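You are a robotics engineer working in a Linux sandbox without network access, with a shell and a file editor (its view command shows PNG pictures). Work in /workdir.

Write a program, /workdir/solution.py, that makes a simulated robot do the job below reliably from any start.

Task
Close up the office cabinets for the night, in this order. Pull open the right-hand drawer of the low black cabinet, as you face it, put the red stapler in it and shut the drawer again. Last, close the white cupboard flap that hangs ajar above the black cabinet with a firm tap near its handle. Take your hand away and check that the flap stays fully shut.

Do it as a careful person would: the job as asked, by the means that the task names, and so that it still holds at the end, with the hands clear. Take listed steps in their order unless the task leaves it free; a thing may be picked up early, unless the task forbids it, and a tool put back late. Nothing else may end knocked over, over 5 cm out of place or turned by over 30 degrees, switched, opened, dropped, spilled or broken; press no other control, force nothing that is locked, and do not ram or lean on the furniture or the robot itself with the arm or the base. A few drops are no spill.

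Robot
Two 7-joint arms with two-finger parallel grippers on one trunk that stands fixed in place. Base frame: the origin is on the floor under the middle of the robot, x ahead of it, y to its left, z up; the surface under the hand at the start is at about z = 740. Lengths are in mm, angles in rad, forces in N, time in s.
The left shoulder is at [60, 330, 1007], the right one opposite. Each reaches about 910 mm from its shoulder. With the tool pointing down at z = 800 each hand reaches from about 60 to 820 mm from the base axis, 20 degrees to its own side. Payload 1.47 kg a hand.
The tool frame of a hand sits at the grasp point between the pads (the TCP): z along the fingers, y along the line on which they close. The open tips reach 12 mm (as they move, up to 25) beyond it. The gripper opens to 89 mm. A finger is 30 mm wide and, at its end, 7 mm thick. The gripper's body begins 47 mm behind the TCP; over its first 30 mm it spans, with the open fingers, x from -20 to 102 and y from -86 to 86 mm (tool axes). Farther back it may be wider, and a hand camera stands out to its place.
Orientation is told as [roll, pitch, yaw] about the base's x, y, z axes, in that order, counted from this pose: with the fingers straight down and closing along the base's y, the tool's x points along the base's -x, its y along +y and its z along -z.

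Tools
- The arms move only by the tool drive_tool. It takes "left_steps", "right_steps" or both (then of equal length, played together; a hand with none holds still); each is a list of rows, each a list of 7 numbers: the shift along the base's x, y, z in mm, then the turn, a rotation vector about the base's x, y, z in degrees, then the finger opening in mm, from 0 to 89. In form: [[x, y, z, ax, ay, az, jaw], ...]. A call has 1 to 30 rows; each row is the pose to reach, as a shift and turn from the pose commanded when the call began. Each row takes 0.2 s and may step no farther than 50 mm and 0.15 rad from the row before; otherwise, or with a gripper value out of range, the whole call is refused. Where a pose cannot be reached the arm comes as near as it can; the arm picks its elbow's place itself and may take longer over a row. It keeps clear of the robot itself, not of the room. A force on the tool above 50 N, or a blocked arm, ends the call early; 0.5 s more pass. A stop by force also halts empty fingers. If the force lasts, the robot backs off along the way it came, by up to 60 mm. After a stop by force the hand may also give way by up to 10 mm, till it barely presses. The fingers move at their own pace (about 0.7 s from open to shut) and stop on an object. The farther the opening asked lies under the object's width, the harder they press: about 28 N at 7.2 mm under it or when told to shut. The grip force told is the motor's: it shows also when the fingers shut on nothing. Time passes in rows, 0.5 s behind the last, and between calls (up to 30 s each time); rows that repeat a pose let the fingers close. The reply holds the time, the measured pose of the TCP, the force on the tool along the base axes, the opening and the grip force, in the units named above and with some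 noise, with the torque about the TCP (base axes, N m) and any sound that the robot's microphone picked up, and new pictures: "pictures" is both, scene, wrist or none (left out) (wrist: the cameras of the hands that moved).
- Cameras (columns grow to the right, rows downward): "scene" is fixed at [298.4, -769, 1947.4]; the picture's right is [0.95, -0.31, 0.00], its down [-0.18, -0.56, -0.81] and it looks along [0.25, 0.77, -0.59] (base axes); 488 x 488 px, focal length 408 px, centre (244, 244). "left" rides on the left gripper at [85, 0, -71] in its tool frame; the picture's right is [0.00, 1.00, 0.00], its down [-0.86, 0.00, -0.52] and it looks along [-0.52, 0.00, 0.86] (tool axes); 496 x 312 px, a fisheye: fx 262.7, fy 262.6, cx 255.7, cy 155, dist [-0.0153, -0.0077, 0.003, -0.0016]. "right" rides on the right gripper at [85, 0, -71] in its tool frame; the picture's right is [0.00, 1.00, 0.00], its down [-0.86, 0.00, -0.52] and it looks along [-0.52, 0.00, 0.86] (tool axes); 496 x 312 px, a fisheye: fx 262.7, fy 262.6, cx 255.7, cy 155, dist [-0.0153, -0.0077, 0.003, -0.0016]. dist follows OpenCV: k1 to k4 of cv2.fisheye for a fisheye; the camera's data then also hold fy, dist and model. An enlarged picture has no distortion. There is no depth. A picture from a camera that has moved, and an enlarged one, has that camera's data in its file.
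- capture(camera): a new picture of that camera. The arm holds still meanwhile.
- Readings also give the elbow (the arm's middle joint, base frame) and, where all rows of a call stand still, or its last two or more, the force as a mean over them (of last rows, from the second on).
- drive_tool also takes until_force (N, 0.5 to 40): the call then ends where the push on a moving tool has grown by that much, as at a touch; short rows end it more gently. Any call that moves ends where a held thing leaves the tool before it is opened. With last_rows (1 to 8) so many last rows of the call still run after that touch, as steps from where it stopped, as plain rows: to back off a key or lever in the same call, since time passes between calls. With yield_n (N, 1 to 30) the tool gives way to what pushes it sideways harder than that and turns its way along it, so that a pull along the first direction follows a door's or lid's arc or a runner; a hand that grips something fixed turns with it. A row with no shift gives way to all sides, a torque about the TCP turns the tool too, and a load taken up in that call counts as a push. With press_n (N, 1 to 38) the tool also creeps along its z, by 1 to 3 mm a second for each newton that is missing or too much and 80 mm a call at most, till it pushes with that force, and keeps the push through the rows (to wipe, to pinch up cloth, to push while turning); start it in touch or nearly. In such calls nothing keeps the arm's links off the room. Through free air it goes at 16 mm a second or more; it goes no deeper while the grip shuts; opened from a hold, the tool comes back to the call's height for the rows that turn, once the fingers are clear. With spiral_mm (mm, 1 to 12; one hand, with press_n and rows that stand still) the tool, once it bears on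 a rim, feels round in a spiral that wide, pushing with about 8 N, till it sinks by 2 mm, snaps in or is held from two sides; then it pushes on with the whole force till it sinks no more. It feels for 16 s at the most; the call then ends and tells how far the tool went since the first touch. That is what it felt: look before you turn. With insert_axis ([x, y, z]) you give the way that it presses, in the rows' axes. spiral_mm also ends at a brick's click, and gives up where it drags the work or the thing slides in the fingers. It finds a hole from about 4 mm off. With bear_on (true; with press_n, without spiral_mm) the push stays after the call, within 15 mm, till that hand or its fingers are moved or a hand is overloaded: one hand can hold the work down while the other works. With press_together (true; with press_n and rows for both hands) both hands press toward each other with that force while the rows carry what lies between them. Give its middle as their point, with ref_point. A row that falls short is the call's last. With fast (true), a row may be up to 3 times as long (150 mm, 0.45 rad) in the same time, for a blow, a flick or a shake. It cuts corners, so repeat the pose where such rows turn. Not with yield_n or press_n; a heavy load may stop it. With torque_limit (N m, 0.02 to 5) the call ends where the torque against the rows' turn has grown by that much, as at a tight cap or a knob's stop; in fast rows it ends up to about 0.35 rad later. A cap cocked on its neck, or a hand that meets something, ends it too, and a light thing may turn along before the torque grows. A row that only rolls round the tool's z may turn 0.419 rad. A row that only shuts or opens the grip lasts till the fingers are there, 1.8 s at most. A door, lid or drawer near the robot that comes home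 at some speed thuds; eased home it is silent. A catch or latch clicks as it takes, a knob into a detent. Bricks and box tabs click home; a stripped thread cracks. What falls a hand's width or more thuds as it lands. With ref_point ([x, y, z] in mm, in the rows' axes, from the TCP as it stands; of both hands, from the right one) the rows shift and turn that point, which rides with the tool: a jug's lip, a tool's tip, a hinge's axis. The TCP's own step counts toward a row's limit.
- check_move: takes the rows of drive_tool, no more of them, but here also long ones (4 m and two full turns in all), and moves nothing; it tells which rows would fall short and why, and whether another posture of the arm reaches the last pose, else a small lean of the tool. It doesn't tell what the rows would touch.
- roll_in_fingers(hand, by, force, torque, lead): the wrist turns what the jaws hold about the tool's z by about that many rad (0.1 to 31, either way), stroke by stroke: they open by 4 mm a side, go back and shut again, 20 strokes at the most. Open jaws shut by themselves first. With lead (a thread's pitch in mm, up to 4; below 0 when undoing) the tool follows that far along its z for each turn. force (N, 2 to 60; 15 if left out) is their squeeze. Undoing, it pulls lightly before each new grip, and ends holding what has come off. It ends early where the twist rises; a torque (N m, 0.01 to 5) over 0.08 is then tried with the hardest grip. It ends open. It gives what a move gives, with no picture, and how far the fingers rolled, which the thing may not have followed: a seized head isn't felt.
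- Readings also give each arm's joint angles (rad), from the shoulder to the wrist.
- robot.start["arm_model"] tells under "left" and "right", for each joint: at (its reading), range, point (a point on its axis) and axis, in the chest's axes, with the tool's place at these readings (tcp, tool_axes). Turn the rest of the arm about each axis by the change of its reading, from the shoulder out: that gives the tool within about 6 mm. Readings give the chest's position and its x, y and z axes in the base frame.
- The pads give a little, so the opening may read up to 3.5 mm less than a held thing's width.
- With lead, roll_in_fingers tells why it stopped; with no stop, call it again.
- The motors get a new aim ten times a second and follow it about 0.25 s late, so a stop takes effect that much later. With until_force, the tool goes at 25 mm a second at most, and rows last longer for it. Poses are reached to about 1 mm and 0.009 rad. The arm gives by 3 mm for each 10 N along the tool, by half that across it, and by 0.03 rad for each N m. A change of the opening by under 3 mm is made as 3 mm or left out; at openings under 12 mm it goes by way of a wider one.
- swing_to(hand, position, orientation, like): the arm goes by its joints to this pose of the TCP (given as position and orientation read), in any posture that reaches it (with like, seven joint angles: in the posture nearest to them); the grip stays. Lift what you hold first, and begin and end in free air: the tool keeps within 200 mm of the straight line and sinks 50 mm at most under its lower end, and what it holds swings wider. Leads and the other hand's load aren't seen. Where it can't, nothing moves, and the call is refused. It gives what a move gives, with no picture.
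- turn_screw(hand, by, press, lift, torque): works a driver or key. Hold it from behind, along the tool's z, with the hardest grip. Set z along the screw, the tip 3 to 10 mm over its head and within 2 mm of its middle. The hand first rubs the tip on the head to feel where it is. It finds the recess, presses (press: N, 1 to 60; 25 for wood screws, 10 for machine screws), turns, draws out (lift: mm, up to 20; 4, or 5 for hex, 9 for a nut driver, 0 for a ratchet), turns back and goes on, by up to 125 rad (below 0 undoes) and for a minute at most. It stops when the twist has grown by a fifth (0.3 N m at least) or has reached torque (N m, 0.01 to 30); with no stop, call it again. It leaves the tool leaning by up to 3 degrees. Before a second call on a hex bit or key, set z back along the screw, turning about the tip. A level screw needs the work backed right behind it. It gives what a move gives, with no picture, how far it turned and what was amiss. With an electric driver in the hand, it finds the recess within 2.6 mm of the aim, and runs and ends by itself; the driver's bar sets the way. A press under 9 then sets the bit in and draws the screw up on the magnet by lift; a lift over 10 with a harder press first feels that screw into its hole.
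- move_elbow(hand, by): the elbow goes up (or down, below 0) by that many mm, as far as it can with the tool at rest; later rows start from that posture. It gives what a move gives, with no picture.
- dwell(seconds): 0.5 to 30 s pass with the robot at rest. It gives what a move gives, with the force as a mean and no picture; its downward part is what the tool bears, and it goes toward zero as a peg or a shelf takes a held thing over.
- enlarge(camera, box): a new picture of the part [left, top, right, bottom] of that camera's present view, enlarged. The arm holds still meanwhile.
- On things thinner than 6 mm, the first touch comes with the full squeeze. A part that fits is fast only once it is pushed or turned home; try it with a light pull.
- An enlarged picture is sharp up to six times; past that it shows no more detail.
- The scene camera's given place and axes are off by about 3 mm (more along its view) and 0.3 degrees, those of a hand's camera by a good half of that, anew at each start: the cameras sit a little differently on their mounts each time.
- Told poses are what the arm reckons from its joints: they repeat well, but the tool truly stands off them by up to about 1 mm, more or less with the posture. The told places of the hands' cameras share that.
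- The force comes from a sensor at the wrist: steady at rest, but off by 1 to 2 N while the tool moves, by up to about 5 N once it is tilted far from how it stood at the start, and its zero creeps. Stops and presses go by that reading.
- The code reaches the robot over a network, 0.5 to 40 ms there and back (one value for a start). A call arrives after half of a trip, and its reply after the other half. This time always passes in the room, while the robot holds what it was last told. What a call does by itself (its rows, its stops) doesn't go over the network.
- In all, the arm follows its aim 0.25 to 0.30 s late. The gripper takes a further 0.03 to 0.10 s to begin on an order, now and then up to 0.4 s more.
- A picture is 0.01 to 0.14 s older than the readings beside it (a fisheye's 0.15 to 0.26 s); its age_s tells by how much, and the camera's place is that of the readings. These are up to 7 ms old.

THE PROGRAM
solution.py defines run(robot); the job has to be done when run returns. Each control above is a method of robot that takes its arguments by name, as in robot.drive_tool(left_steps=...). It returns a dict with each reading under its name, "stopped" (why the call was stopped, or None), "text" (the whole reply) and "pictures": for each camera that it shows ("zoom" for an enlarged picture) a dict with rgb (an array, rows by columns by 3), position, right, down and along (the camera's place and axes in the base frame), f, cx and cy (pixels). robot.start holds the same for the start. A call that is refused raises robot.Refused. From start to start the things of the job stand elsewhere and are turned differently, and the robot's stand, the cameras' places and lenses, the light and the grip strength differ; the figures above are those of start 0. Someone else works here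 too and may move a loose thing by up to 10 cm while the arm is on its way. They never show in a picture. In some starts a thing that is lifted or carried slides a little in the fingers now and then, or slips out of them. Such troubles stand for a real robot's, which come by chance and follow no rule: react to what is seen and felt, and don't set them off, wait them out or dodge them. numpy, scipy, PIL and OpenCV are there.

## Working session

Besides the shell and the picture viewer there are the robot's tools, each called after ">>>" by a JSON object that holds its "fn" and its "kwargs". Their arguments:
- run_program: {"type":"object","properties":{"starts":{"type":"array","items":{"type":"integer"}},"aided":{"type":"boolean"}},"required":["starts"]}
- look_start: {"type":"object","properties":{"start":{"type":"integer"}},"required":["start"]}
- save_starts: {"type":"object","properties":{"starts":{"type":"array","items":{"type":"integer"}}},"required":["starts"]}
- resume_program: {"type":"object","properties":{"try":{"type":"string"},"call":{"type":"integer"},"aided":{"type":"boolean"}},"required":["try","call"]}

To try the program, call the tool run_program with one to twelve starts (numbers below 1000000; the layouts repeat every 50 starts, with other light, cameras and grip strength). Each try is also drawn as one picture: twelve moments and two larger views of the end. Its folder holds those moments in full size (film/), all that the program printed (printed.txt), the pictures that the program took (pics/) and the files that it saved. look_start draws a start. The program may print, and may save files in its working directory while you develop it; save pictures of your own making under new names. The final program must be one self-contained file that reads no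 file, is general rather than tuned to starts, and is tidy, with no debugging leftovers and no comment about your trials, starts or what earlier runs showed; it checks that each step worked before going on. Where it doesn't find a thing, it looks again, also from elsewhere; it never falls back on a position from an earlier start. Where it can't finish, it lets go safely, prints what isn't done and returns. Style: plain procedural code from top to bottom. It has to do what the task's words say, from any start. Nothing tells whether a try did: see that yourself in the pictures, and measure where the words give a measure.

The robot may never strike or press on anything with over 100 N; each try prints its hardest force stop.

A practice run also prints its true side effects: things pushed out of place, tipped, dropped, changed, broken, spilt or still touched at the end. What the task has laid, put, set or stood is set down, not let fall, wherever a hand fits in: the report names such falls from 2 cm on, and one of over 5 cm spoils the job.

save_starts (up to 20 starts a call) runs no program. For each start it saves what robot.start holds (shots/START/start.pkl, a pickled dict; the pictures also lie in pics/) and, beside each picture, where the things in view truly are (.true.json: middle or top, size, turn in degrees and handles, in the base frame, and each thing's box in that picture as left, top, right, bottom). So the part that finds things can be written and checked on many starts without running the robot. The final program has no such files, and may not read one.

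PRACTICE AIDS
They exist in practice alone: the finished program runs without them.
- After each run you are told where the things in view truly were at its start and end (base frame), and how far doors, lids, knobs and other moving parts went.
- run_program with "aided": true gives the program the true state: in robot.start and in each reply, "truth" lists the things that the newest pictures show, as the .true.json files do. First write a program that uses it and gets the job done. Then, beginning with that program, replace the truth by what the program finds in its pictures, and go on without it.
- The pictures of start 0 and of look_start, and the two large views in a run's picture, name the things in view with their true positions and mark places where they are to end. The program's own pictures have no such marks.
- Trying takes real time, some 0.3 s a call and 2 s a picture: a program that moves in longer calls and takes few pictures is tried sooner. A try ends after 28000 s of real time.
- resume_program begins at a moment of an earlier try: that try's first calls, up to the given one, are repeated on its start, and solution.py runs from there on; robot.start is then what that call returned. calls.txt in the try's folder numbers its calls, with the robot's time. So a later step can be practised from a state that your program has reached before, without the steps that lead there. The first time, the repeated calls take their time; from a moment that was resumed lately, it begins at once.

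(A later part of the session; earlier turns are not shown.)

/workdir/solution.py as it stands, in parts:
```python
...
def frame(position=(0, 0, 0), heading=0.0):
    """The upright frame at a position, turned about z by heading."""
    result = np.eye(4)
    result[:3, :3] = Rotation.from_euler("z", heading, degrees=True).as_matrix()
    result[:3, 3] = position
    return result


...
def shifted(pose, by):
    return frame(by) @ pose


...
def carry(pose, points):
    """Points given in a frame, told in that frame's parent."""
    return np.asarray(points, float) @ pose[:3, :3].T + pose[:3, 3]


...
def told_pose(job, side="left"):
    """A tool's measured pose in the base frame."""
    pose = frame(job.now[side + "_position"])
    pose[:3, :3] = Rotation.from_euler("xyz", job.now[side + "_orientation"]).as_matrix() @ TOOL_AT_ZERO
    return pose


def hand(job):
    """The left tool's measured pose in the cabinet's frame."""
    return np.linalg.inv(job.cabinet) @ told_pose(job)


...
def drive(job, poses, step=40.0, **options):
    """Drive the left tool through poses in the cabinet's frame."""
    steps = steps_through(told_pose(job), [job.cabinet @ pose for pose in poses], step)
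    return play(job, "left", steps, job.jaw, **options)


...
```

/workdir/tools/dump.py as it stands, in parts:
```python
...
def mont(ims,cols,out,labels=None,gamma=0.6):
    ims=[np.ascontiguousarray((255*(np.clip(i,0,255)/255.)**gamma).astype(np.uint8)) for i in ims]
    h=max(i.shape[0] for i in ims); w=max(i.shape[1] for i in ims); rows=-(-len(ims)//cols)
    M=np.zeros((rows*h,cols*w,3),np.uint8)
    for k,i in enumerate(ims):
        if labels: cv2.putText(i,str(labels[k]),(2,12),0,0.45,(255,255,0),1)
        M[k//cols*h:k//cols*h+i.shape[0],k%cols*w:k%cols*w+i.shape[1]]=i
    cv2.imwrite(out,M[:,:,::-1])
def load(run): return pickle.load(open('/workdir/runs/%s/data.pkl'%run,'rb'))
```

```bash
cd /workdir && cat mk.sh; for f in spy rep resume why see dump; do echo "#### $f"; cat tools/$f.py; done; ls runs | tail -30
```

```text
#!/bin/bash
cd /workdir
cat src/a_head.py src/b_move.py src/c0_cam.py src/c1_cab.py src/c2_fit.py src/d_steps.py > solution.py
case $1 in spy) cat tools/spy.py >> solution.py;; esac
#### spy

# ---- dev only
np.set_printoptions(precision=2,suppress=True,linewidth=200)
import pickle
def heading_of(pose): return np.degrees(np.arctan2(pose[1, 0], pose[0, 0]))
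_log=open('trace.txt','w'); DATA=[]; _J=[]
def log(*a): print(*a,file=_log); _log.flush()
def _extra(r): return [l for l in r['text'].split('\n') if not l.startswith(('left','right','chest','t:','pictures','stopped'))] or ''
_play=play
def play(job,side,steps,jaw,**o):
    s=_play(job,side,steps,jaw,**o)
    if job.cabinet is not None and side=="left":
        r=job.now; e=np.linalg.norm(told_pose(job)[:3,3]-steps[-1][:3,3])
        log('   play',side[0],'t%.0f n%d'%(r['t'],len(steps)),hand(job)[:3,3].round(),'miss %.0f'%e,'F',(np.array(r[side+'_force'])@job.cabinet[:3,:3]).round(1),'T',np.array(r[side+'_torque']),'w',r[side+'_grip_width'],'q',joints_now(job).round(1),o or '',(s or '')[:100],_extra(r))
    return s
def look(job):
    job.now = job.robot.dwell(seconds=0.5)
    r=job.robot.capture(camera="left"); pic=r["pictures"]["left"]
    DATA.append(dict(tag='look',pic=pic,truth=r.get('truth',[]),cabinet=job.cabinet,out=job.drawer_out,side="left",stapler=job.stapler,now={k:v for k,v in job.now.items() if k not in('pictures','arm_model')}))
    return pic
def _P(p): return None if p is None else '%s h%.0f r%.0f'%(p[:3,3].round(),heading_of(p),np.degrees(np.arctan2(p[2,1],p[2,2])))
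def _true(job):
    T={t['name']:t for t in DATA[-1]['truth']} if DATA else {}
    o=[]
    if 'stapler' in T: t=T['stapler']; o.append('stapler '+_P(np.linalg.inv(job.cabinet)@frame(t['centre'][:2]+[t['foot_top_z'][0]],t['yaw']))+' tilt %d'%t['tilt'])
    if 'right base drawer' in T: t=T['right base drawer']; o.append('handle %s out %.1f'%(carry(np.linalg.inv(job.cabinet),t['handles'][0]).round(),t['now']))
    if 'right cupboard flap' in T: o.append('flap %.1f'%T['right cupboard flap']['now'])
    return 'TRUE '+'; '.join(o) if o else ''
def _wrap(name,what):
    f=globals()[name]
    def g(job,*a,**k):
        try: r=f(job,*a,**k)
        except Trouble as e: log(name,'TROUBLE',e); raise
        if DATA and name!='plan_carry' and DATA[-1]['tag']=='look': DATA[-1]['tag']=name
        if what: log(name,'#%d'%(len(DATA)-1),r if isinstance(r,(bool,float)) else '',what(job),_true(job))
        return r
    globals()[name]=g
_wrap('find_cabinet',lambda j:_P(j.cabinet)); _wrap('measure_drawer',lambda j:'%.1f'%j.drawer_out); _wrap('measure_flap',lambda j:j.flap_angle)
_wrap('find_stapler',lambda j:(_P(j.stapler),'punch',_P(j.punch))); _wrap('stapler_stayed',lambda j:_P(j.stapler)); _wrap('joint_width',lambda j:'')
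STEPS[0]=(STEPS[0][0],find_cabinet)
_run=run
def run(robot):
    try: _run(robot)
    finally: pickle.dump(DATA,open('data.pkl','wb'))
#### rep
import sys,glob,re
for f in sorted(glob.glob('/workdir/runs/%s*/trace.txt'%sys.argv[1])):
    L=open(f).read().split('\n'); o=[]
    for l in L:
        if l.startswith('find_stapler'): o.append('find'+re.sub(r"', 'punch.*?\)",'',l.split('(',1)[-1]).split('; handle')[0].replace('TRUE stapler','|').replace('  ',' ') if 'TROUBLE' not in l else l)
        elif l.startswith('stapler_stayed') and 'False' in l: o.append('MOVED'+l.split()[1])
        elif 'left the tool' in l: o.append('SLIP')
        elif l.startswith(('measure_drawer','measure_flap')): o.append(l[8]+l.split()[2])
        elif l.startswith('joint_width') and float(l.split()[2])>.5: o.append('jw%.1f'%float(l.split()[2]))
        elif 'passed its limit' in l: o.append('50N')
        elif 'hardest press' in l and 'PRESS' not in o: o.append('PRESS')
    print(f.split('/')[-2],' '.join(o))
#### resume

def resumed(robot,run,index,jaw):
    d=pickle.load(open('/workdir/runs/%s/data.pkl'%run,'rb'))[index]
    return SimpleNamespace(robot=robot,now=robot.start,arms=pickle.load(open('/workdir/tmp/arms.pkl','rb')),jaw=jaw,posture=None,cabinet=d['cabinet'],drawer_out=d['out'],flap_angle=20.,stapler=d['stapler'],punch=frame((-168,162,955),20))
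def inhand(job,tag=''):
    r=job.robot.capture(camera='left'); T={t['name']:t for t in r['truth']}; DATA.append(dict(tag=tag,pic=r['pictures']['left'],truth=r['truth'],cabinet=job.cabinet,now={k:v for k,v in job.now.items() if k not in('pictures','arm_model')}))
    t=T.get('stapler'); print(tag,'t%.1f'%job.now['t'],'w',job.now['left_grip_width'],'gf',job.now['left_gripper_force'],t and (carry(np.linalg.inv(told_pose(job)),t['centre']).round(1),t['tilt']),(job.now['stopped'] or '')[:60])
def run(robot):
    try: experiment(robot)
    finally: pickle.dump(DATA,open('data.pkl','wb'))
#### why
def why(job,way,jaw=89.,without=()):
    arm=job.arms[job.side]; q=joints_now(job); boxes=obstacles(job,without); names=[n for n in room_boxes(job) if n not in without]+['plate','mast','head','other arm']
    poses=[job.cabinet@p for p in way]; start=tool_pose(arm,q); least=min(3,gap(boxes,*body_balls(arm,q,jaw))-1)
    if any(np.linalg.norm(turn_between(*l))>LARGEST_TURN for l in zip([start,*poses],poses)): return 'turn'
    S=steps_through(start,poses,25.)
    for i,s in enumerate(S):
        q2=next_posture(arm,q,s)
        if q2 is None: return 'ik %d/%d'%(i,len(S)),q.round(2)
        q=q2; m,r=body_balls(arm,q,jaw)
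        if gap(boxes,m,r)<least:
            g=[gap([b[k:k+1] for b in boxes],m,r) for k in range(len(names))]; k=int(np.argmin(g))
            return 'gap %d/%d'%(i,len(S)),names[k],'ball',int(np.argmin([gap([b[k:k+1] for b in boxes],m[j:j+1],r[j:j+1]) for j in range(len(r))])),q.round(1)
    return 'ok',q.round(1)
#### see
import sys,pickle,glob,time,os,numpy as np
sys.path.insert(0,'/workdir/tools'); from dump import *
for f in os.environ.get('SRC','a_head b_move c0_cam').split(): exec(open('/workdir/src/%s.py'%f).read())
np.set_printoptions(precision=2,suppress=True,linewidth=170)
st=pickle.load(open('/workdir/shots/0/start.pkl','rb')); ARMS={h:upright_arm(st,h) for h in('left','right')}
def heading_of(pose): return np.degrees(np.arctan2(pose[1, 0], pose[0, 0]))
def tr(d,name):
    for t in d['truth']:
        if t['name']==name: return t
def asjob(d):
    dr=tr(d,'right base drawer')
    return SimpleNamespace(now=d['now'],arms=ARMS,side=d.get('side','left'),cabinet=d['cabinet'],drawer_out=dr['now'] if dr else 0,flap_angle=20,punch=None,stapler=None,jaw=89.)
def true_pose(d):
    t=tr(d,'stapler'); a=tr(d,'stapler arm')
    if t is None: return None
    P=frame(t['centre'],t['yaw'])
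    if t['tilt']>45:
        if a is None: return None
        P[:3,:3]=P[:3,:3]@Rotation.from_euler('x',-90*np.sign(a['axis'][2]),degrees=True).as_matrix()
    return np.linalg.inv(d['cabinet'])@P@frame((0,0,-16))
def alldata(tags,pat='*'):
    for f in sorted(glob.glob('/workdir/runs/%s/data.pkl'%pat)):
        for i,d in enumerate(pickle.load(open(f,'rb'))):
            if d['tag'] in tags: d['id']=f.split('/')[-2].replace('_start','s')+':%d'%i; yield d
def coloured_outlines(job,pic,c):
    h=hidden_by_arms(job,pic)
    return [outline_of(job,pic,px,h) for px in coloured_patches(pic,c)]
#### dump
import sys,pickle,numpy as np,cv2
def mont(ims,cols,out,labels=None,gamma=0.6):
    ims=[np.ascontiguousarray((255*(np.clip(i,0,255)/255.)**gamma).astype(np.uint8)) for i in ims]
    h=max(i.shape[0] for i in ims); w=max(i.shape[1] for i in ims); rows=-(-len(ims)//cols)
    M=np.zeros((rows*h,cols*w,3),np.uint8)
    for k,i in enumerate(ims):
        if labels: cv2.putText(i,str(labels[k]),(2,12),0,0.45,(255,255,0),1)
        M[k//cols*h:k//cols*h+i.shape[0],k%cols*w:k%cols*w+i.shape[1]]=i
    cv2.imwrite(out,M[:,:,::-1])
def load(run): return pickle.load(open('/workdir/runs/%s/data.pkl'%run,'rb'))
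014_start3
014_start4
014_start5
014_start7
014_start9
015_start13
015_start15
015_start29
015_start5
015_start7
015_start9
016_start5
017_start5
018_start50
018_start55
018_start57
018_start59
019_start50
019_start51
019_start52
019_start53
019_start54
019_start56
019_start57
019_start58
019_start60
019_start61
019_start62
019_start63
020_start57
```

>>> {"fn": "run_program", "kwargs": {"starts": [64,65]}}

```text
start 64: the program ran to its end; ended at 109 s after 58 calls; force stops 0; side effects: stapler was dropped, not set down; stapler was let fall 14 cm into its place; picture: runs/021_start64/film.png
truly, at the start (base frame, mm): right base drawer middle [864.0, 174.0, 841.0], slid to 0.0 (shut 0.0, open 374.0); stapler middle [822.0, 82.0, 971.0], turned -69.0 degrees; right cupboard flap middle [687.0, 285.0, 1580.0], turned to 20.0 degrees (shut 0.0, open 85.0); price list middle [544.0, 375.0, 959.0], turned 39.0 degrees; colour meter middle [442.0, -397.0, 855.0], turned -105.0 degrees; service log middle [283.0, 636.0, 961.0], turned 45.0 degrees; hole punch lever middle [710.0, 252.0, 1013.0], turned to -0.0 degrees (shut 0.0, open 16.0)
truly, at the end (base frame, mm): right base drawer middle [864.0, 174.0, 841.0], slid to 0.0 (shut 0.0, open 374.0); right cupboard flap middle [737.0, 336.0, 1571.0], turned to 0.0 degrees (shut 0.0, open 85.0); mains cable spool middle [417.0, -785.0, 925.0], turned -135.0 degrees
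truly, parts that move: right base drawer slides from 0 (shut) to 374 (open) mm: 0 at the start, 0 to 296.1 on the way, 0 at the end; right cupboard flap turns from 0 (shut) to 85 (open) degrees: 20 at the start, 0 to 20 on the way, 0 at the end; hole punch lever turns from 0 (shut) to 16 (open) degrees: -0 at the start, -0 to -0 on the way, -0 at the end; stapler arm turns from 0 (shut) to 9 (open) degrees: -0 at the start, -0 to 0.2 on the way, -0 at the end; middle base drawer slides from 0 (shut) to 374 (open) mm: 0 at the start, 0 to 0 on the way, 0 at the end; right base door turns from 0 (shut) to 100 (open) degrees: 0 at the start, 0 to 0 on the way, 0 at the end
Done: the stapler is in the shut drawer, and the flap stays shut.

start 65: the program ran to its end; ended at 124 s after 67 calls; force stops 0; side effects: none; picture: runs/021_start65/film.png
truly, at the start (base frame, mm): right base drawer middle [864.0, 174.0, 841.0], slid to 0.0 (shut 0.0, open 374.0); stapler middle [868.0, 101.0, 971.0], turned 145.0 degrees; right cupboard flap middle [687.0, 285.0, 1580.0], turned to 20.0 degrees (shut 0.0, open 85.0); price list middle [544.0, 375.0, 959.0], turned 39.0 degrees; colour meter middle [442.0, -397.0, 855.0], turned -105.0 degrees; service log middle [283.0, 636.0, 961.0], turned 45.0 degrees; hole punch lever middle [710.0, 252.0, 1013.0], turned to -0.0 degrees (shut 0.0, open 16.0)
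truly, at the end (base frame, mm): right base drawer middle [864.0, 174.0, 841.0], slid to -0.0 (shut 0.0, open 374.0); right cupboard flap middle [737.0, 336.0, 1571.0], turned to 0.0 degrees (shut 0.0, open 85.0); mains cable spool middle [417.0, -785.0, 925.0], turned -135.0 degrees
truly, parts that move: right base drawer slides from 0 (shut) to 374 (open) mm: 0 at the start, 0 to 296.7 on the way, -0 at the end; right cupboard flap turns from 0 (shut) to 85 (open) degrees: 20 at the start, 0 to 20 on the way, 0 at the end; hole punch lever turns from 0 (shut) to 16 (open) degrees: -0 at the start, -0 to -0 on the way, -0 at the end; stapler arm turns from 0 (shut) to 9 (open) degrees: -0 at the start, -0 to 0.2 on the way, -0 at the end; middle base drawer slides from 0 (shut) to 374 (open) mm: 0 at the start, 0 to 0 on the way, 0 at the end; right base door turns from 0 (shut) to 100 (open) degrees: 0 at the start, 0 to 0 on the way, 0 at the end
Done: the stapler is in the shut drawer, and the flap stays shut.
```

```bash
cd /workdir && python3 tools/rep.py 019; cat runs/019_start60/trace.txt | cut -c1-260
```

```text
019_start50 d296.4 find'[ 83. 70. 955.] h177 r0 | [ 82. 65. 955.] h178 r0 tilt 0 find'[  6. -103. 812.] h177 r0 | [  6. -105. 812.] h177 r0 tilt 0 d0.0 f19.5 50N f18.75 jw2.5 f0.0
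019_start51 d296.4 find'[ 4. 106. 955.] h19 r0 | [ 1. 108. 955.] h19 r0 tilt 0 find'[ -1. -103. 812.] h20 r0 | [ -4. -102. 812.] h20 r0 tilt 0 d0.0 f18.5 jw0.9 jw1.1 f28.0 50N jw2.6 f0.0
019_start52 d297.2 find'[ 11. 176. 955.] h-1 r0 | [ 14. 175. 955.] h-2 r0 tilt 0 SLIP find'[ 8. 103. 974.] h3 r90 | [ 12. 84. 954.] h3 r0 tilt 91 find'[ 1. -99. 831.] h2 r90 | [  2. -119. 811.] h1 r0 tilt 91 d0.0 f20.25 jw2.7 f0.0
019_start53 d295.6 find'[ 55. 124. 955.] h-148 r0 | [ 60. 125. 955.] h-148 r0 tilt 0 find'[ -0. -102. 812.] h-148 r0 | [  2. -104. 812.] h-148 r0 tilt 0 d22.3 d0.4 f19.0 f1.0 jw2.2 f0.0
019_start54 d296.7 find'[ 4. 64. 955.] h3 r0 | [ 3. 65. 955.] h3 r0 tilt 0 find'[ -0. -106. 812.] h3 r0 | [  0. -107. 812.] h3 r0 tilt 0 d0.5 f18.5 jw1.0 jw1.6 f27.5 50N jw3.0 f0.0
019_start56 d296.7 find'[ 8. 168. 955.] h58 r0 | [ 8. 172. 955.] h59 r0 tilt 0 find'[ 10. 168. 955.] h59 r0 | [ 9. 172. 955.] h59 r0 tilt 0 find'[ -3. -107. 812.] h59 r0 | [ -3. -105. 812.] h59 r0 tilt 0 d0.0 f19.75 50N f19.0 jw3.1 f0.0
019_start57 d297.9 find'[ 48. 89. 955.] h113 r0 | [ 49. 88. 955.] h113 r0 tilt 0 SLIP find'[ 25. -113. 831.] h-93 r-90 | [ 37. -110. 811.] h72 r0 tilt 91 d0.6 f19.5 jw2.6 f0.0
019_start58 d296.6 find'[ 59. 86. 955.] h-131 r0 | [ 59. 87. 955.] h-131 r0 tilt 0 find'[  1. -107. 812.] h-130 r0 | [  1. -107. 812.] h-131 r0 tilt 0 d0.2 f20.25 50N jw2.6 f0.0
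019_start60 d296.5 find'[ 46. 128. 955.] h-28 r0 | [ 46. 124. 955.] h136 r0 tilt 0 MOVED#3 find_stapler TROUBLE there is no clear way for the arm
019_start61 d298.7 find'[ 51. 119. 955.] h51 r0 | [ 52. 121. 955.] h52 r0 tilt 0 find'[ -1. -107. 812.] h51 r0 | [  1. -107. 812.] h52 r0 tilt 0 d0.0 f19.5 jw1.0 f1.0 50N jw2.7 f0.0
019_start62 d294.6 find'[ 61. 111. 955.] h110 r0 | [ 63. 115. 955.] h110 r0 tilt 0 SLIP find'[ 31. -104. 831.] h-59 r-90 | [ 41. -93. 811.] h107 r0 tilt 91 d0.0 f18.5 f1.0 jw2.5 f0.0
019_start63 d297.8 find'[ -4. 209. 955.] h-1 r0 | [ -3. 215. 955.] h-2 r0 tilt 0 MOVED#4 find'[-15. 185. 955.] h-10 r0 | [-15. 190. 955.] h-12 r0 tilt 0 SLIP find'[ 19. -57. 831.] h-149 r90 | [ 11. -39. 811.] h45 r0 tilt 91 d0.2 f19.75 jw2.7 f0.0
   play l t9 n26 [ -90. -101. 1190.] miss 1 F [-0.1  0.1 -0.4] T [-0.03 -0.08  0.  ] w 88.8 q [ 0.9 -0.  -0.2  1.9 -1.1  0.7  1.3]   
   play l t11 n1 [ -90. -100. 1190.] miss 0 F [-0.5  0.1 -0.9] T [-0.04 -0.18 -0.03] w 88.8 q [ 0.9 -0.1 -0.2  1.9 -1.1  0.7  1.3]   
find_cabinet #0  [721.  27.   0.] h-45 r0 TRUE stapler [ 46. 124. 955.] h136 r0 tilt 0; handle [ -3.  -2. 858.] out 0.0; flap 20.0
   play l t14 n11 [-88. -52. 879.] miss 1 F [-0.1  1.1 -0.4] T [-0.07 -0.07 -0.05] w 37.5 q [ 1.   0.6 -0.3  1.9 -1.5  0.9  0.8]   
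   play l t16 n2 [-73.  -8. 861.] miss 1 F [-0.4  0.6 -0.4] T [-0.06 -0.07 -0.05] w 37.5 q [ 0.9  0.6 -0.3  1.8 -1.6  0.9  0.9] {'until_force': 8}  
   play l t18 n3 [-73.  -8. 861.] miss 0 F [-0.1  1.  -0.5] T [-0.66 -0.75  0.13] w 11.5 q [ 0.9  0.7 -0.3  1.8 -1.6  0.9  0.9] {'yield_n': 4}  
   play l t31 n20 [ -74. -304.  861.] miss 4 F [-2.9  4.3  0.2] T [-0.67 -0.77  0.2 ] w 11.5 q [ 1.3  0.8 -0.1  1.6 -1.2  1.4  0.8] {'until_force': 25}  
   play l t32 n3 [ -74. -304.  861.] miss 0 F [ 0.1  1.1 -0.6] T [-0.03 -0.06  0.  ] w 38.5 q [ 1.3  0.8 -0.1  1.6 -1.2  1.4  0.8]   
   play l t34 n7 [-148. -348. 1040.] miss 4 F [-0.1  0.8 -1.3] T [ 0.02 -0.14 -0.01] w 38.5 q [ 1.4  0.4  0.   1.7 -1.1  1.6  0.6]   
   play l t35 n1 [-148. -344. 1042.] miss 1 F [-0.4  0.6 -1. ] T [-0.02 -0.15 -0.06] w 38.5 q [ 1.4  0.4 -0.   1.7 -1.2  1.6  0.6]   
   play l t38 n11 [ -89. -308. 1189.] miss 1 F [-0.2  0.6 -1.1] T [-0.05 -0.15 -0.07] w 88.8 q [ 1.2  0.  -0.1  1.7 -1.1  1.1  1.5]   
measure_drawer #1  296.5 TRUE stapler [ 46. 124. 955.] h136 r0 tilt 0; handle [  -3. -297.  858.] out 295.7; flap 20.0
   play l t41 n6 [ -90. -100. 1190.] miss 1 F [-0.4  0.1 -0.5] T [-0.05 -0.09 -0.03] w 88.8 q [ 1.  -0.1 -0.3  1.9 -1.   0.7  1.3]   
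   play l t42 n1 [ -90.  -99. 1189.] miss 1 F [-0.4  0.  -0.7] T [-0.03 -0.14 -0.02] w 88.8 q [ 1.  -0.1 -0.3  1.9 -1.1  0.7  1.3]   
find_stapler #2  ('[ 46. 128. 955.] h-28 r0', 'punch', '[-172.  164.  955.] h20 r0') TRUE stapler [ 46. 124. 955.] h136 r0 tilt 0; handle [  -3. -297.  858.] out 295.7; flap 20.0
   play l t46 n11 [  -7.  130. 1080.] miss 1 F [ 0.1 -0.  -0.8] T [-0.04 -0.06 -0.01] w 79.5 q [ 0.2  0.7  0.   1.   0.5  0.9 -1.5]   
stapler_stayed #3 False [ 46. 128. 955.] h-28 r0 TRUE stapler [ 46. 124. 955.] h136 r0 tilt 0; handle [  -3. -297.  858.] out 295.7; flap 20.0
   play l t48 n3 [  -7.  129. 1080.] miss 0 F [ 0.2 -0.1 -0.6] T [-0.02 -0.05 -0.01] w 79.5 q [ 0.2  0.7  0.   1.   0.5  0.9 -1.5]   
   play l t50 n3 [ -54.  131. 1152.] miss 0 F [ 0.3 -0.  -0.1] T [ 0.   -0.02 -0.01] w 79.5 q [ 0.1  0.5  0.   1.1  0.5  1.  -1.5]   
find_stapler TROUBLE there is no clear way for the arm
   play l t51 n3 [ -54.  131. 1152.] miss 1 F [ 0.4  0.1 -0.4] T [-0.01 -0.02 -0.01] w 79.5 q [ 0.1  0.5  0.   1.1  0.5  1.  -1.5]   
```

View /workdir/runs/021_start64/film.png

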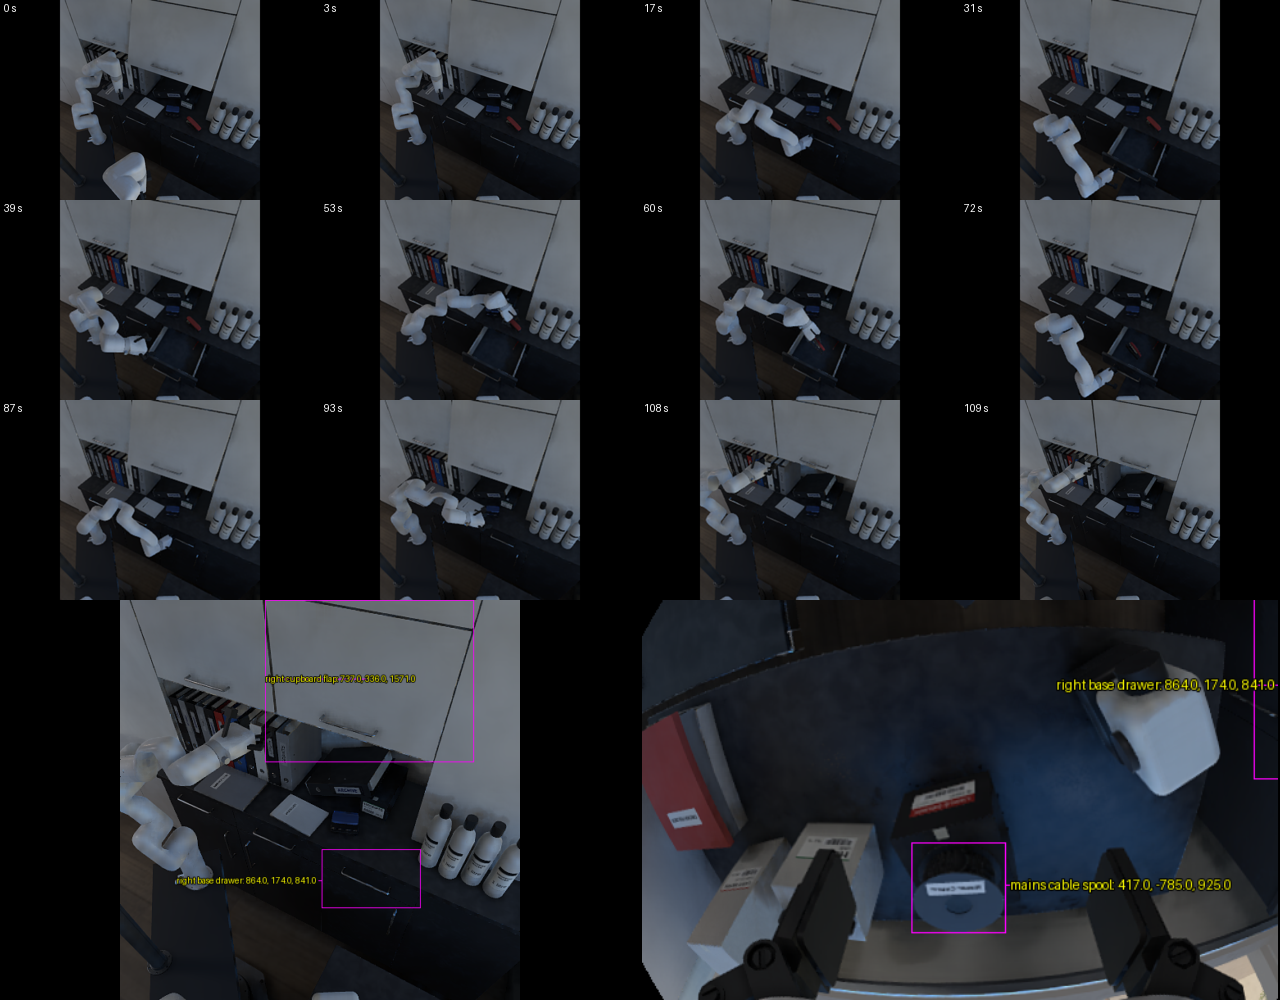

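```bash
cd /workdir && ls runs/021_start64 runs/021_start64/pics; cut -c1-230 runs/021_start64/calls.txt | sed -n 18,48p; for s in 52 57 62 63; do echo "== $s"; grep -n -B6 -A6 "left the tool" runs/019_start$s/trace.txt | cut -c1-250; done
```

```text
runs/021_start64:
calls.txt
film
film.png
pics
printed.txt
solution.py

runs/021_start64/pics:
000_left.json
000_left.png
000_right.json
000_right.png
000_scene.json
000_scene.png
002_scene.json
002_scene.png
006_left.json
006_left.png
020_left.json
020_left.png
024_left.json
024_left.png
028_left.json
028_left.png
031_left.json
031_left.png
035_left.json
035_left.png
038_left.json
038_left.png
048_left.json
048_left.png
060_left.json
060_left.png
063_left.json
063_left.png
071_left.json
071_left.png
18 42.1 s drive_tool
19 43.1 s dwell
20 43.1 s capture
21 46.1 s drive_tool
22 47.1 s dwell
23 47.1 s capture
24 49.8 s drive_tool
25 50.8 s dwell
26 50.8 s capture
27 52.8 s drive_tool
28 53.8 s dwell
29 53.8 s capture
30 55.4 s drive_tool
31 56.4 s dwell
32 56.5 s capture
33 57.3 s drive_tool
34 59.8 s drive_tool
35 61.3 s drive_tool
36 62.6 s drive_tool
37 65.2 s drive_tool
38 65.9 s drive_tool
39 66.9 s dwell
40 66.9 s capture
41 69.9 s drive_tool
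42 72.4 s drive_tool
43 74.0 s drive_tool
44 86.8 s drive_tool
45 88.6 s drive_tool
46 90.6 s drive_tool
47 93.3 s drive_tool
48 94.3 s dwell
== 52
18-stapler_stayed #4 True [ 15. 176. 955.] h-1 r0 TRUE stapler [ 14. 175. 955.] h-2 r0 tilt 0; handle [   5. -299.  858.] out 297.7; flap 20.0
19-   play l t52 n1 [  11.  175. 1006.] miss 1 F [0.1 0.2 0.3] T [-0.04  0.07 -0.01] w 80.1 q [ 0.3  0.8 -0.2  1.   0.3  0.8 -0.9] {'until_force': 4}  
20-stapler_stayed #5 True [ 14. 176. 955.] h-2 r0 TRUE stapler [ 14. 175. 955.] h-2 r0 tilt 0; handle [   5. -299.  858.] out 297.7; flap 20.0
21-   play l t54 n3 [  11.  174. 1007.] miss 0 F [ 0.  -0.1  0.3] T [-0.01  0.02  0.01] w 36.4 q [ 0.3  0.8 -0.2  1.   0.3  0.8 -0.9]   
22-stapler_stayed #6 True [ 15. 178. 955.] h-3 r0 TRUE stapler [ 14. 175. 955.] h-2 r0 tilt 0; handle [   5. -299.  858.] out 297.7; flap 20.0
23-   play l t56 n1 [  11.  175. 1027.] miss 2 F [-0.4 -0.1 -2.3] T [-0.03 -0.01  0.02] w 36.4 q [ 0.3  0.8 -0.2  0.9  0.3  0.8 -0.9]   
24:   play l t58 n12 [   5.   57. 1030.] miss 167 F [-0.1  0.1  0.2] T [-0.03  0.04  0.  ] w 0.0 q [ 0.5  0.5 -0.3  1.4  0.3  0.6 -0.7]  stopped in row 6 (left hand): the held thing left the tool; the commanded pose is now the measured o 
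25-   play l t60 n3 [   5.   57. 1030.] miss 0 F [ 0.1  0.  -0.2] T [-0.03  0.03  0.01] w 80.4 q [ 0.5  0.5 -0.2  1.4  0.3  0.6 -0.7]   
26-   play l t62 n3 [ -34.   42. 1106.] miss 1 F [0.3 0.  0.1] T [0.   0.05 0.01] w 80.4 q [ 0.6  0.4 -0.3  1.5  0.2  0.7 -0.7]   
27-   play l t64 n8 [ -90. -100. 1190.] miss 0 F [ 0.4 -0.1  0.1] T [-0.04  0.02  0.06] w 88.5 q [ 1.  -0.1 -0.3  1.9 -1.1  0.7  1.3]   
28-   play l t65 n1 [ -90. -100. 1190.] miss 1 F [ 0.5 -0.2  0. ] T [-0.02  0.05  0.07] w 88.5 q [ 1.  -0.1 -0.3  1.9 -1.1  0.7  1.3]   
29-find_stapler #7  ('[  8. 103. 974.] h3 r90', 'punch', '[-167.  163.  955.] h20 r0') TRUE stapler [ 12.  84. 954.] h3 r0 tilt 91; handle [   5. -299.  858.] out 297.7; flap 20.0
30-   play l t68 n7 [  13.   74. 1063.] miss 0 F [-0.4  0.8  0. ] T [-0.1   0.06 -0.06] w 79.5 q [ 0.3  0.6 -0.1  1.2  0.4  0.8 -0.6]   
== 57
20-   play l t55 n1 [  42.   83. 1010.] miss 0 F [-0.1  0.3  0. ] T [-0.04  0.01 -0.04] w 80.1 q [ 0.3  0.9  0.1  0.8 -0.2  0.6 -1.4] {'until_force': 4}  
21-stapler_stayed #5 True [ 49.  85. 955.] h112 r0 TRUE stapler [ 49.  88. 955.] h113 r0 tilt 0; handle [  -3. -297.  858.] out 296.7; flap 20.0
22-   play l t58 n3 [  42.   83. 1010.] miss 0 F [-1.5 -0.1  0.2] T [-0.03  0.18 -0.06] w 38.1 q [ 0.3  1.   0.2  0.8 -0.2  0.6 -1.4]   
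23-stapler_stayed #6 True [ 51.  86. 955.] h113 r0 TRUE stapler [ 50.  89. 955.] h114 r0 tilt 1; handle [  -3. -297.  858.] out 296.7; flap 20.0
24-   play l t60 n1 [  42.   83. 1032.] miss 1 F [ 0.   0.1 -2.4] T [-0.04  0.05 -0.02] w 38.1 q [ 0.3  1.   0.2  0.7 -0.2  0.7 -1.4]   
25-   play l t63 n8 [  -9. -104. 1031.] miss 1 F [-0.3  0.4 -2.4] T [-0.06  0.05 -0.04] w 35.3 q [ 0.1  0.5  0.6  1.6 -0.   0.4 -1.9]   
26:   play l t64 n5 [  -8. -105.  920.] miss 13 F [-0.4  0.1 -0.1] T [-0.05 -0.01 -0.02] w 0.0 q [ 0.1  0.7  0.5  1.7 -0.   0.2 -1.9]  stopped in row 5 (left hand): the held thing left the tool; the commanded pose is now the measured o 
27-   play l t67 n3 [  -8. -105.  919.] miss 1 F [-0.1 -0.1  0. ] T [0. 0. 0.] w 79.5 q [ 0.1  0.7  0.5  1.7 -0.   0.2 -1.9]   
28-   play l t68 n3 [ -54. -101.  990.] miss 2 F [-0.3  0.   0. ] T [-0.02  0.   -0.02] w 79.5 q [-0.   0.4  0.7  1.8  0.1  0.3 -2. ]   
29-   play l t72 n17 [ -90.  -99. 1190.] miss 1 F [-0.1  0.8 -0.3] T [-0.04  0.02 -0.08] w 88.8 q [ 1.9  0.7 -1.6  1.8  0.3  0.5  0.5]   
30-   play l t75 n1 [ -90. -100. 1191.] miss 1 F [-0.1  0.4  0. ] T [-0.03  0.03 -0.05] w 88.8 q [ 1.1  0.1 -0.4  1.7 -1.   0.7  1.3]   
31-find_stapler #7  ('[  25. -113.  831.] h-93 r-90', 'punch', '[-169.  166.  955.] h19 r0') TRUE stapler [  37. -110.  811.] h72 r0 tilt 91; handle [  -3. -297.  858.] out 296.4; flap 20.0
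32-   play l t79 n12 [ -78. -346.  878.] miss 1 F [ 0.   0.6 -0.1] T [-0.02  0.04 -0.04] w 38.1 q [ 1.4  0.8 -0.2  1.5 -1.2  1.2  0.6]   
== 62
20-   play l t53 n1 [  55.  113. 1010.] miss 0 F [ 0.8  0.2 -0.8] T [0.01 0.03 0.01] w 80.0 q [ 0.3  0.9  0.1  0.8  0.1  0.8 -1.7] {'until_force': 4}  
21-stapler_stayed #5 True [ 61. 114. 955.] h109 r0 TRUE stapler [ 63. 115. 955.] h110 r0 tilt 0; handle [  -4. -293.  858.] out 295.9; flap 20.0
22-   play l t56 n3 [  55.  113. 1011.] miss 1 F [ 0.3 -3.8  4.4] T [-0.21  0.19 -0.06] w 35.2 q [ 0.3  0.9  0.1  0.8  0.1  0.8 -1.7]   
23-stapler_stayed #6 True [ 61. 113. 955.] h110 r0 TRUE stapler [ 64. 115. 955.] h112 r0 tilt 4; handle [  -4. -293.  858.] out 295.9; flap 20.0
24-   play l t58 n1 [  56.  113. 1034.] miss 2 F [ 0.9  0.2 -3.1] T [0.01 0.05 0.  ] w 35.2 q [ 0.3  0.9  0.1  0.7  0.1  0.9 -1.7]   
25-   play l t62 n10 [  -6. -105. 1032.] miss 1 F [ 0.6  0.1 -2.8] T [0.   0.04 0.01] w 34.8 q [ 0.6  0.3  0.   1.7 -0.1  0.5 -1.3]   
26:   play l t64 n5 [  -6. -105.  908.] miss 0 F [ 0.5  0.2 -0.5] T [0.01 0.03 0.  ] w 0.4 q [ 0.6  0.5 -0.   1.9 -0.1  0.2 -1.3]  stopped in row 5 (left hand): the held thing left the tool; the commanded pose is now the measured o 
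27-   play l t65 n3 [  -6. -105.  907.] miss 0 F [ 0.4  0.1 -0.4] T [0.   0.01 0.  ] w 80.4 q [ 0.6  0.5 -0.   1.9 -0.1  0.2 -1.3]   
28-   play l t66 n3 [ -46. -115.  983.] miss 1 F [ 0.3 -0.  -1. ] T [ 0.   -0.03  0.02] w 80.4 q [ 0.6  0.2 -0.   2.  -0.1  0.3 -1.3]   
29-   play l t71 n14 [ -90. -100. 1191.] miss 1 F [ 1.1 -0.4 -0.5] T [ 0.08 -0.04  0.14] w 88.8 q [ 0.9 -0.1 -0.2  1.9 -1.1  0.7  1.3]   
30-   play l t71 n1 [ -90.  -99. 1189.] miss 1 F [ 1.1 -0.5 -0.4] T [ 0.09 -0.03  0.15] w 88.8 q [ 0.9 -0.1 -0.2  1.9 -1.1  0.7  1.3]   
31-find_stapler #7  ('[  31. -104.  831.] h-59 r-90', 'punch', '[-163.  165.  955.] h19 r0') TRUE stapler [ 41. -93. 811.] h107 r0 tilt 91; handle [  -4. -293.  858.] out 295.8; flap 20.0
32-   play l t76 n11 [ -89. -347.  878.] miss 1 F [ 1.3 -0.8 -0.6] T [ 0.1  -0.04  0.23] w 37.6 q [ 1.3  0.8 -0.   1.5 -1.2  1.5  0.7]   
== 63
28-stapler_stayed #7 True [-15. 187. 955.] h-11 r0 TRUE stapler [-15. 190. 955.] h-12 r0 tilt 0; handle [  -1. -295.  858.] out 298.1; flap 20.0
29-   play l t73 n1 [ -19.  185. 1008.] miss 0 F [ 0.3  0.2 -0.2] T [-0.01  0.04 -0.02] w 79.7 q [ 0.6 -0.6 -1.3  2.2 -0.8  0.8 -0.6] {'until_force': 4}  
30-stapler_stayed #8 True [-16. 187. 955.] h-11 r0 TRUE stapler [-15. 190. 955.] h-12 r0 tilt 0; handle [  -1. -295.  858.] out 298.1; flap 20.0
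31-   play l t76 n3 [ -19.  185. 1010.] miss 2 F [-0.4  2.6  1.8] T [ 0.04  0.08 -0.01] w 36.3 q [ 0.6 -0.6 -1.3  2.2 -0.8  0.8 -0.6]   
32-stapler_stayed #9 True [-16. 186. 955.] h-11 r0 TRUE stapler [-15. 190. 955.] h-12 r0 tilt 1; handle [  -1. -295.  858.] out 298.1; flap 20.0
33-   play l t78 n1 [ -18.  184. 1031.] miss 2 F [ 1.  -0.1 -1.6] T [0.01 0.15 0.  ] w 36.3 q [ 0.6 -0.7 -1.2  2.2 -0.8  0.8 -0.6]   
34:   play l t81 n12 [  -3. -106. 1032.] miss 1 F [0.2 0.5 0. ] T [-0.06  0.05 -0.04] w 0.0 q [ 0.4 -0.6 -0.4  2.5 -0.7  1.1  0.3]  stopped in row 12 (left hand): the held thing left the tool; the commanded pose is now the measured  ['heard: thud']
35-   play l t83 n3 [  -3. -106. 1032.] miss 0 F [0.3 0.1 0.1] T [-0.02  0.06  0.  ] w 79.7 q [ 0.4 -0.6 -0.4  2.5 -0.7  1.1  0.3]   
36-   play l t84 n3 [ -25. -132. 1113.] miss 1 F [0.5 0.4 0. ] T [-0.05  0.08 -0.01] w 79.7 q [ 0.4 -0.7 -0.2  2.3 -0.6  1.3  0.3]   
37-   play l t86 n8 [ -89.  -99. 1190.] miss 1 F [ 0.5  0.7 -0.2] T [-0.03  0.04 -0.06] w 88.7 q [ 0.1 -1.2  0.   2.6 -0.9  1.1  1.1]   
38-   play l t87 n1 [ -90. -100. 1190.] miss 0 F [ 0.3  0.5 -0.1] T [-0.03  0.03 -0.05] w 88.7 q [ 0.1 -1.2  0.   2.6 -0.9  1.1  1.1]   
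39-find_stapler #10  ('[ 19. -57. 831.] h-149 r90', 'punch', '[-170.  162.  955.] h20 r0') TRUE stapler [ 11. -39. 811.] h45 r0 tilt 91; handle [  -1. -296.  858.] out 298.5; flap 20.0
40-   play l t92 n11 [ -79. -348.  887.] miss 1 F [0.1 0.2 0.1] T [-0.05  0.01  0.  ] w 38.1 q [ 0.3  0.3  0.7  2.2 -0.8  1.7  1.2]   
```

```bash
cd /workdir && ls runs/021_start64/film; cp solution.py tmp/fallback_v1.py; cat > tmp/e9.py <<'E'
def run(robot):
    s=robot.start
    print({k:v for k,v in s.items() if k.startswith('left') or k in('t','stopped')})
    print(s['text'][-400:])
    r=robot.capture(camera='left')
    print([t for t in r.get('truth',[]) if 'stapler'==t['name']])
E
cp tmp/e9.py solution.py
python3 - <<'E'
import cv2,glob,sys,numpy as np
sys.path.insert(0,'tools'); from dump import mont
f=sorted(glob.glob('runs/021_start64/film/*'))
print(f)
ims=[cv2.imread('runs/021_start64/pics/%03d_left.png'%i)[:,:,::-1] for i in (24,28,31,35,38,48)]
mont(ims,3,'tmp/m.png',[24,28,31,35,38,48])
E
```

```text
00_0s.png
01_3s.png
02_17s.png
03_31s.png
04_39s.png
05_53s.png
06_60s.png
07_72s.png
08_87s.png
09_93s.png
10_108s.png
11_109s.png
['runs/021_start64/film/00_0s.png', 'runs/021_start64/film/01_3s.png', 'runs/021_start64/film/02_17s.png', 'runs/021_start64/film/03_31s.png', 'runs/021_start64/film/04_39s.png', 'runs/021_start64/film/05_53s.png', 'runs/021_start64/film/06_60s.png', 'runs/021_start64/film/07_72s.png', 'runs/021_start64/film/08_87s.png', 'runs/021_start64/film/09_93s.png', 'runs/021_start64/film/10_108s.png', 'runs/021_start64/film/11_109s.png']
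```

>>> {"fn": "resume_program", "kwargs": {"try": "021_start64", "call": 34, "aided": true}}

```text
start 64: the program ran to its end; ended at 60 s after 1 calls; force stops 0; side effects: stapler arm is still touched; picture: runs/022_start64/film.png
truly, at the start (base frame, mm): right base drawer middle [864.0, 174.0, 841.0], slid to 0.0 (shut 0.0, open 374.0); stapler middle [822.0, 82.0, 971.0], turned -69.0 degrees; right cupboard flap middle [687.0, 285.0, 1580.0], turned to 20.0 degrees (shut 0.0, open 85.0); price list middle [544.0, 375.0, 959.0], turned 39.0 degrees; colour meter middle [442.0, -397.0, 855.0], turned -105.0 degrees; service log middle [283.0, 636.0, 961.0], turned 45.0 degrees; hole punch lever middle [710.0, 252.0, 1013.0], turned to -0.0 degrees (shut 0.0, open 16.0)
truly, at the end (base frame, mm): right base drawer middle [655.0, -35.0, 841.0], slid to 295.5 (shut 0.0, open 374.0); stapler middle [622.0, -49.0, 980.0], turned -61.0 degrees; inside of the right base drawer top [700.0, 10.0, 812.0], turned -45.0 degrees; right cupboard flap middle [687.0, 285.0, 1580.0], turned to 20.0 degrees (shut 0.0, open 85.0); stapler arm middle [643.0, -40.0, 992.0], turned to -0.0 degrees (shut 0.0, open 9.0); hole punch lever middle [710.0, 252.0, 1013.0], turned to -0.0 degrees (shut 0.0, open 16.0); pencil middle [857.0, 11.0, 816.0], turned 38.0 degrees; hole punch middle [714.0, 262.0, 974.0], turned -25.0 degrees; sealed deionised water bottle middle [962.0, 0.0, 1110.0], turned -75.0 degrees; sealed deionised water bottle middle [1011.0, -66.0, 1110.0], turned -65.0 degrees; price list middle [544.0, 375.0, 959.0], turned 39.0 degrees; mains cable spool middle [417.0, -785.0, 925.0], turned -135.0 degrees; colour meter middle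 [442.0, -397.0, 855.0], turned -105.0 degrees
truly, parts that move: right base drawer slides from 0 (shut) to 374 (open) mm: 0 at the start, 0 to 295.5 on the way, 295.5 at the end; right cupboard flap turns from 0 (shut) to 85 (open) degrees: 20 at the start, 20 to 20 on the way, 20 at the end; hole punch lever turns from 0 (shut) to 16 (open) degrees: -0 at the start, -0 to -0 on the way, -0 at the end; stapler arm turns from 0 (shut) to 9 (open) degrees: -0 at the start, -0 to 0.2 on the way, -0 at the end; middle base drawer slides from 0 (shut) to 374 (open) mm: 0 at the start, 0 to 0 on the way, 0 at the end; right base door turns from 0 (shut) to 100 (open) degrees: 0 at the start, 0 to 0 on the way, 0 at the end
{'stopped': None, 't': 59.8, 'left_position': [635.7, -40.7, 1028.7], 'left_orientation': [-0.321, 0.547, 1.726], 'left_force': [-0.2, 0.8, 0.6], 'left_torque': [-0.04, 0.0, -0.03], 'left_grip_width': 18.7, 'left_gripper_force': 25.8, 'left_joint angles': [0.702, 0.326, -0.183, 1.689, 0.443, 0.569, -1.087], 'left_elbow': [175.0, 245.0, 1267.9], "left joints allow a turn about the tool's z of": [2.094, -4.363]}
0.002, -0.874]
right_force: [0.2, -0.4, 0.1]
right_torque: [0.06, 0.03, -0.01]
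right_grip_width: 88.7
right_gripper_force: 0.0
right_joint angles: [0.698, -0.911, -0.572, 1.688, -0.56, 2.206, -2.299]
right_elbow: [-78.1, -483.1, 1220.9]
left joints allow a turn about the tool's z of: [2.094, -4.363]
chest position: [0.1, -0.1, 1007.1]
chest axes: [[1.0, 0.0, 0.0], [0.0, 1.0, 0.0], [0.0, 0.0, 1.0]]
[{'name': 'stapler', 'centre': [622.0, -49.0, 980.0], 'size': [150.0, 38.0, 32.0], 'yaw': -61.0, 'tilt': 63, 'foot_top_z': [947.0, 1013.0]}]
```

View /workdir/tmp/m.png

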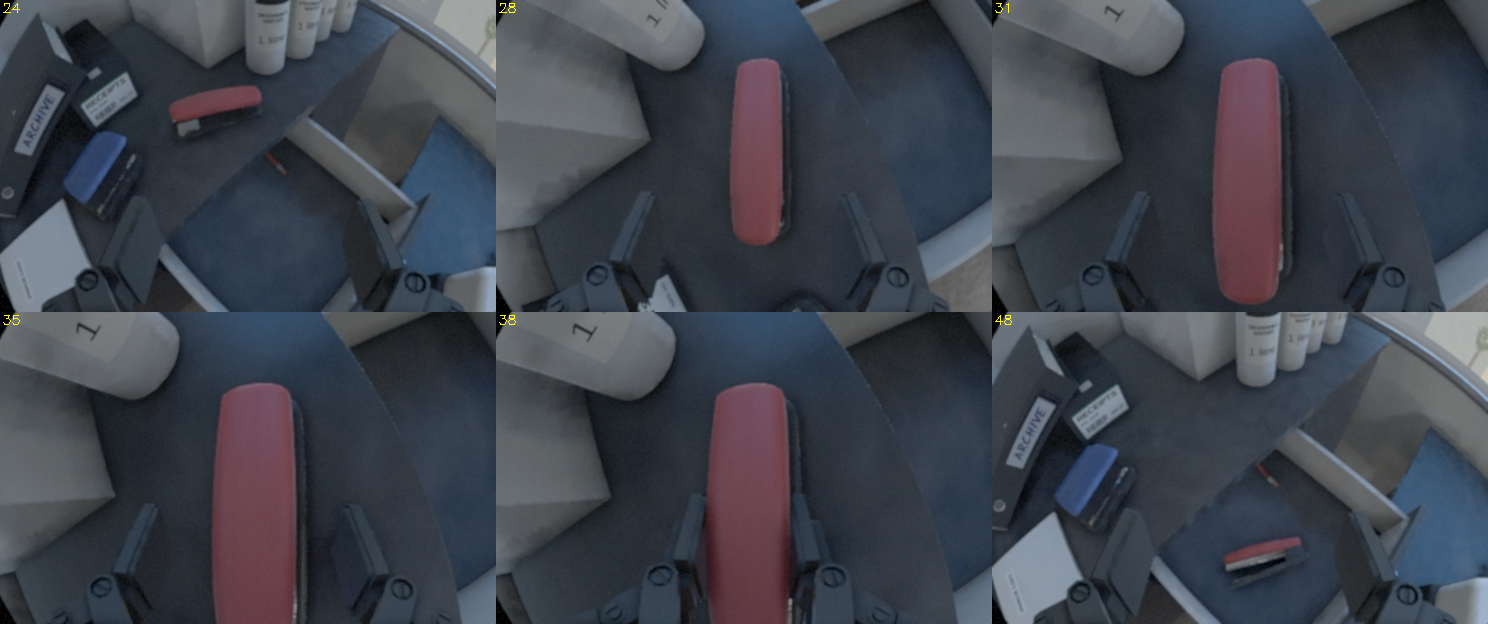

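```bash
cd /workdir && cat tmp/e8.py; cat > tmp/e9.py <<'E'

def experiment(robot):
    job=SimpleNamespace(robot=robot,now=robot.start,arms=pickle.load(open('/workdir/tmp/arms.pkl','rb')),jaw=0.,posture=None,cabinet=frame((718,28,0),-45),drawer_out=296.,flap_angle=20.,stapler=None,punch=frame((-168,162,955),20))
    def rep(tag):
        r=job.robot.capture(camera='left'); T={t['name']:t for t in r['truth']}
        DATA.append(dict(tag=tag,pic=r['pictures']['left'],truth=r['truth'],cabinet=job.cabinet))
        t=T.get('stapler'); a=T.get('stapler arm'); I=np.linalg.inv(told_pose(job))
        print(tag,'t%.1f'%job.now['t'],'w',job.now['left_grip_width'],'gf',job.now['left_gripper_force'],t and (carry(I,t['centre']).round(0),t['tilt'],t['yaw']),a and (carry(I,a['centre']).round(0),(I[:3,:3]@a['axis']).round(2)),(job.now['stopped'] or '')[:60])
    print(hand(job).round(2))
    rep('gripped')
    drive(job,[shifted(hand(job),(0,0,22))],25.); rep('lift')
    for i in range(8):
        drive(job,[shifted(hand(job),(-4,-8,0))],25.); rep('move')
E
./mk.sh spy; cat tools/resume.py tmp/e9.py >> solution.py
```

```text
def experiment(robot):
    job=resumed(robot,'019_start57',6,0.)
    inhand(job,'start')
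    way=plan_carry(job,joints_now(job),hand(job),job.stapler)
    drive(job,way[:1],25.); inhand(job,'lift')
    for k in range(3): job.now=robot.dwell(seconds=3); inhand(job,'wait')
    for k in range(4):
        drive(job,[shifted(way[0],(-20,-15,10))],25.); drive(job,way[:1],25.); inhand(job,'wiggle')
    drive(job,way[1:2],25.); inhand(job,'over')
    drive(job,way[2:],25.); inhand(job,'down')
```

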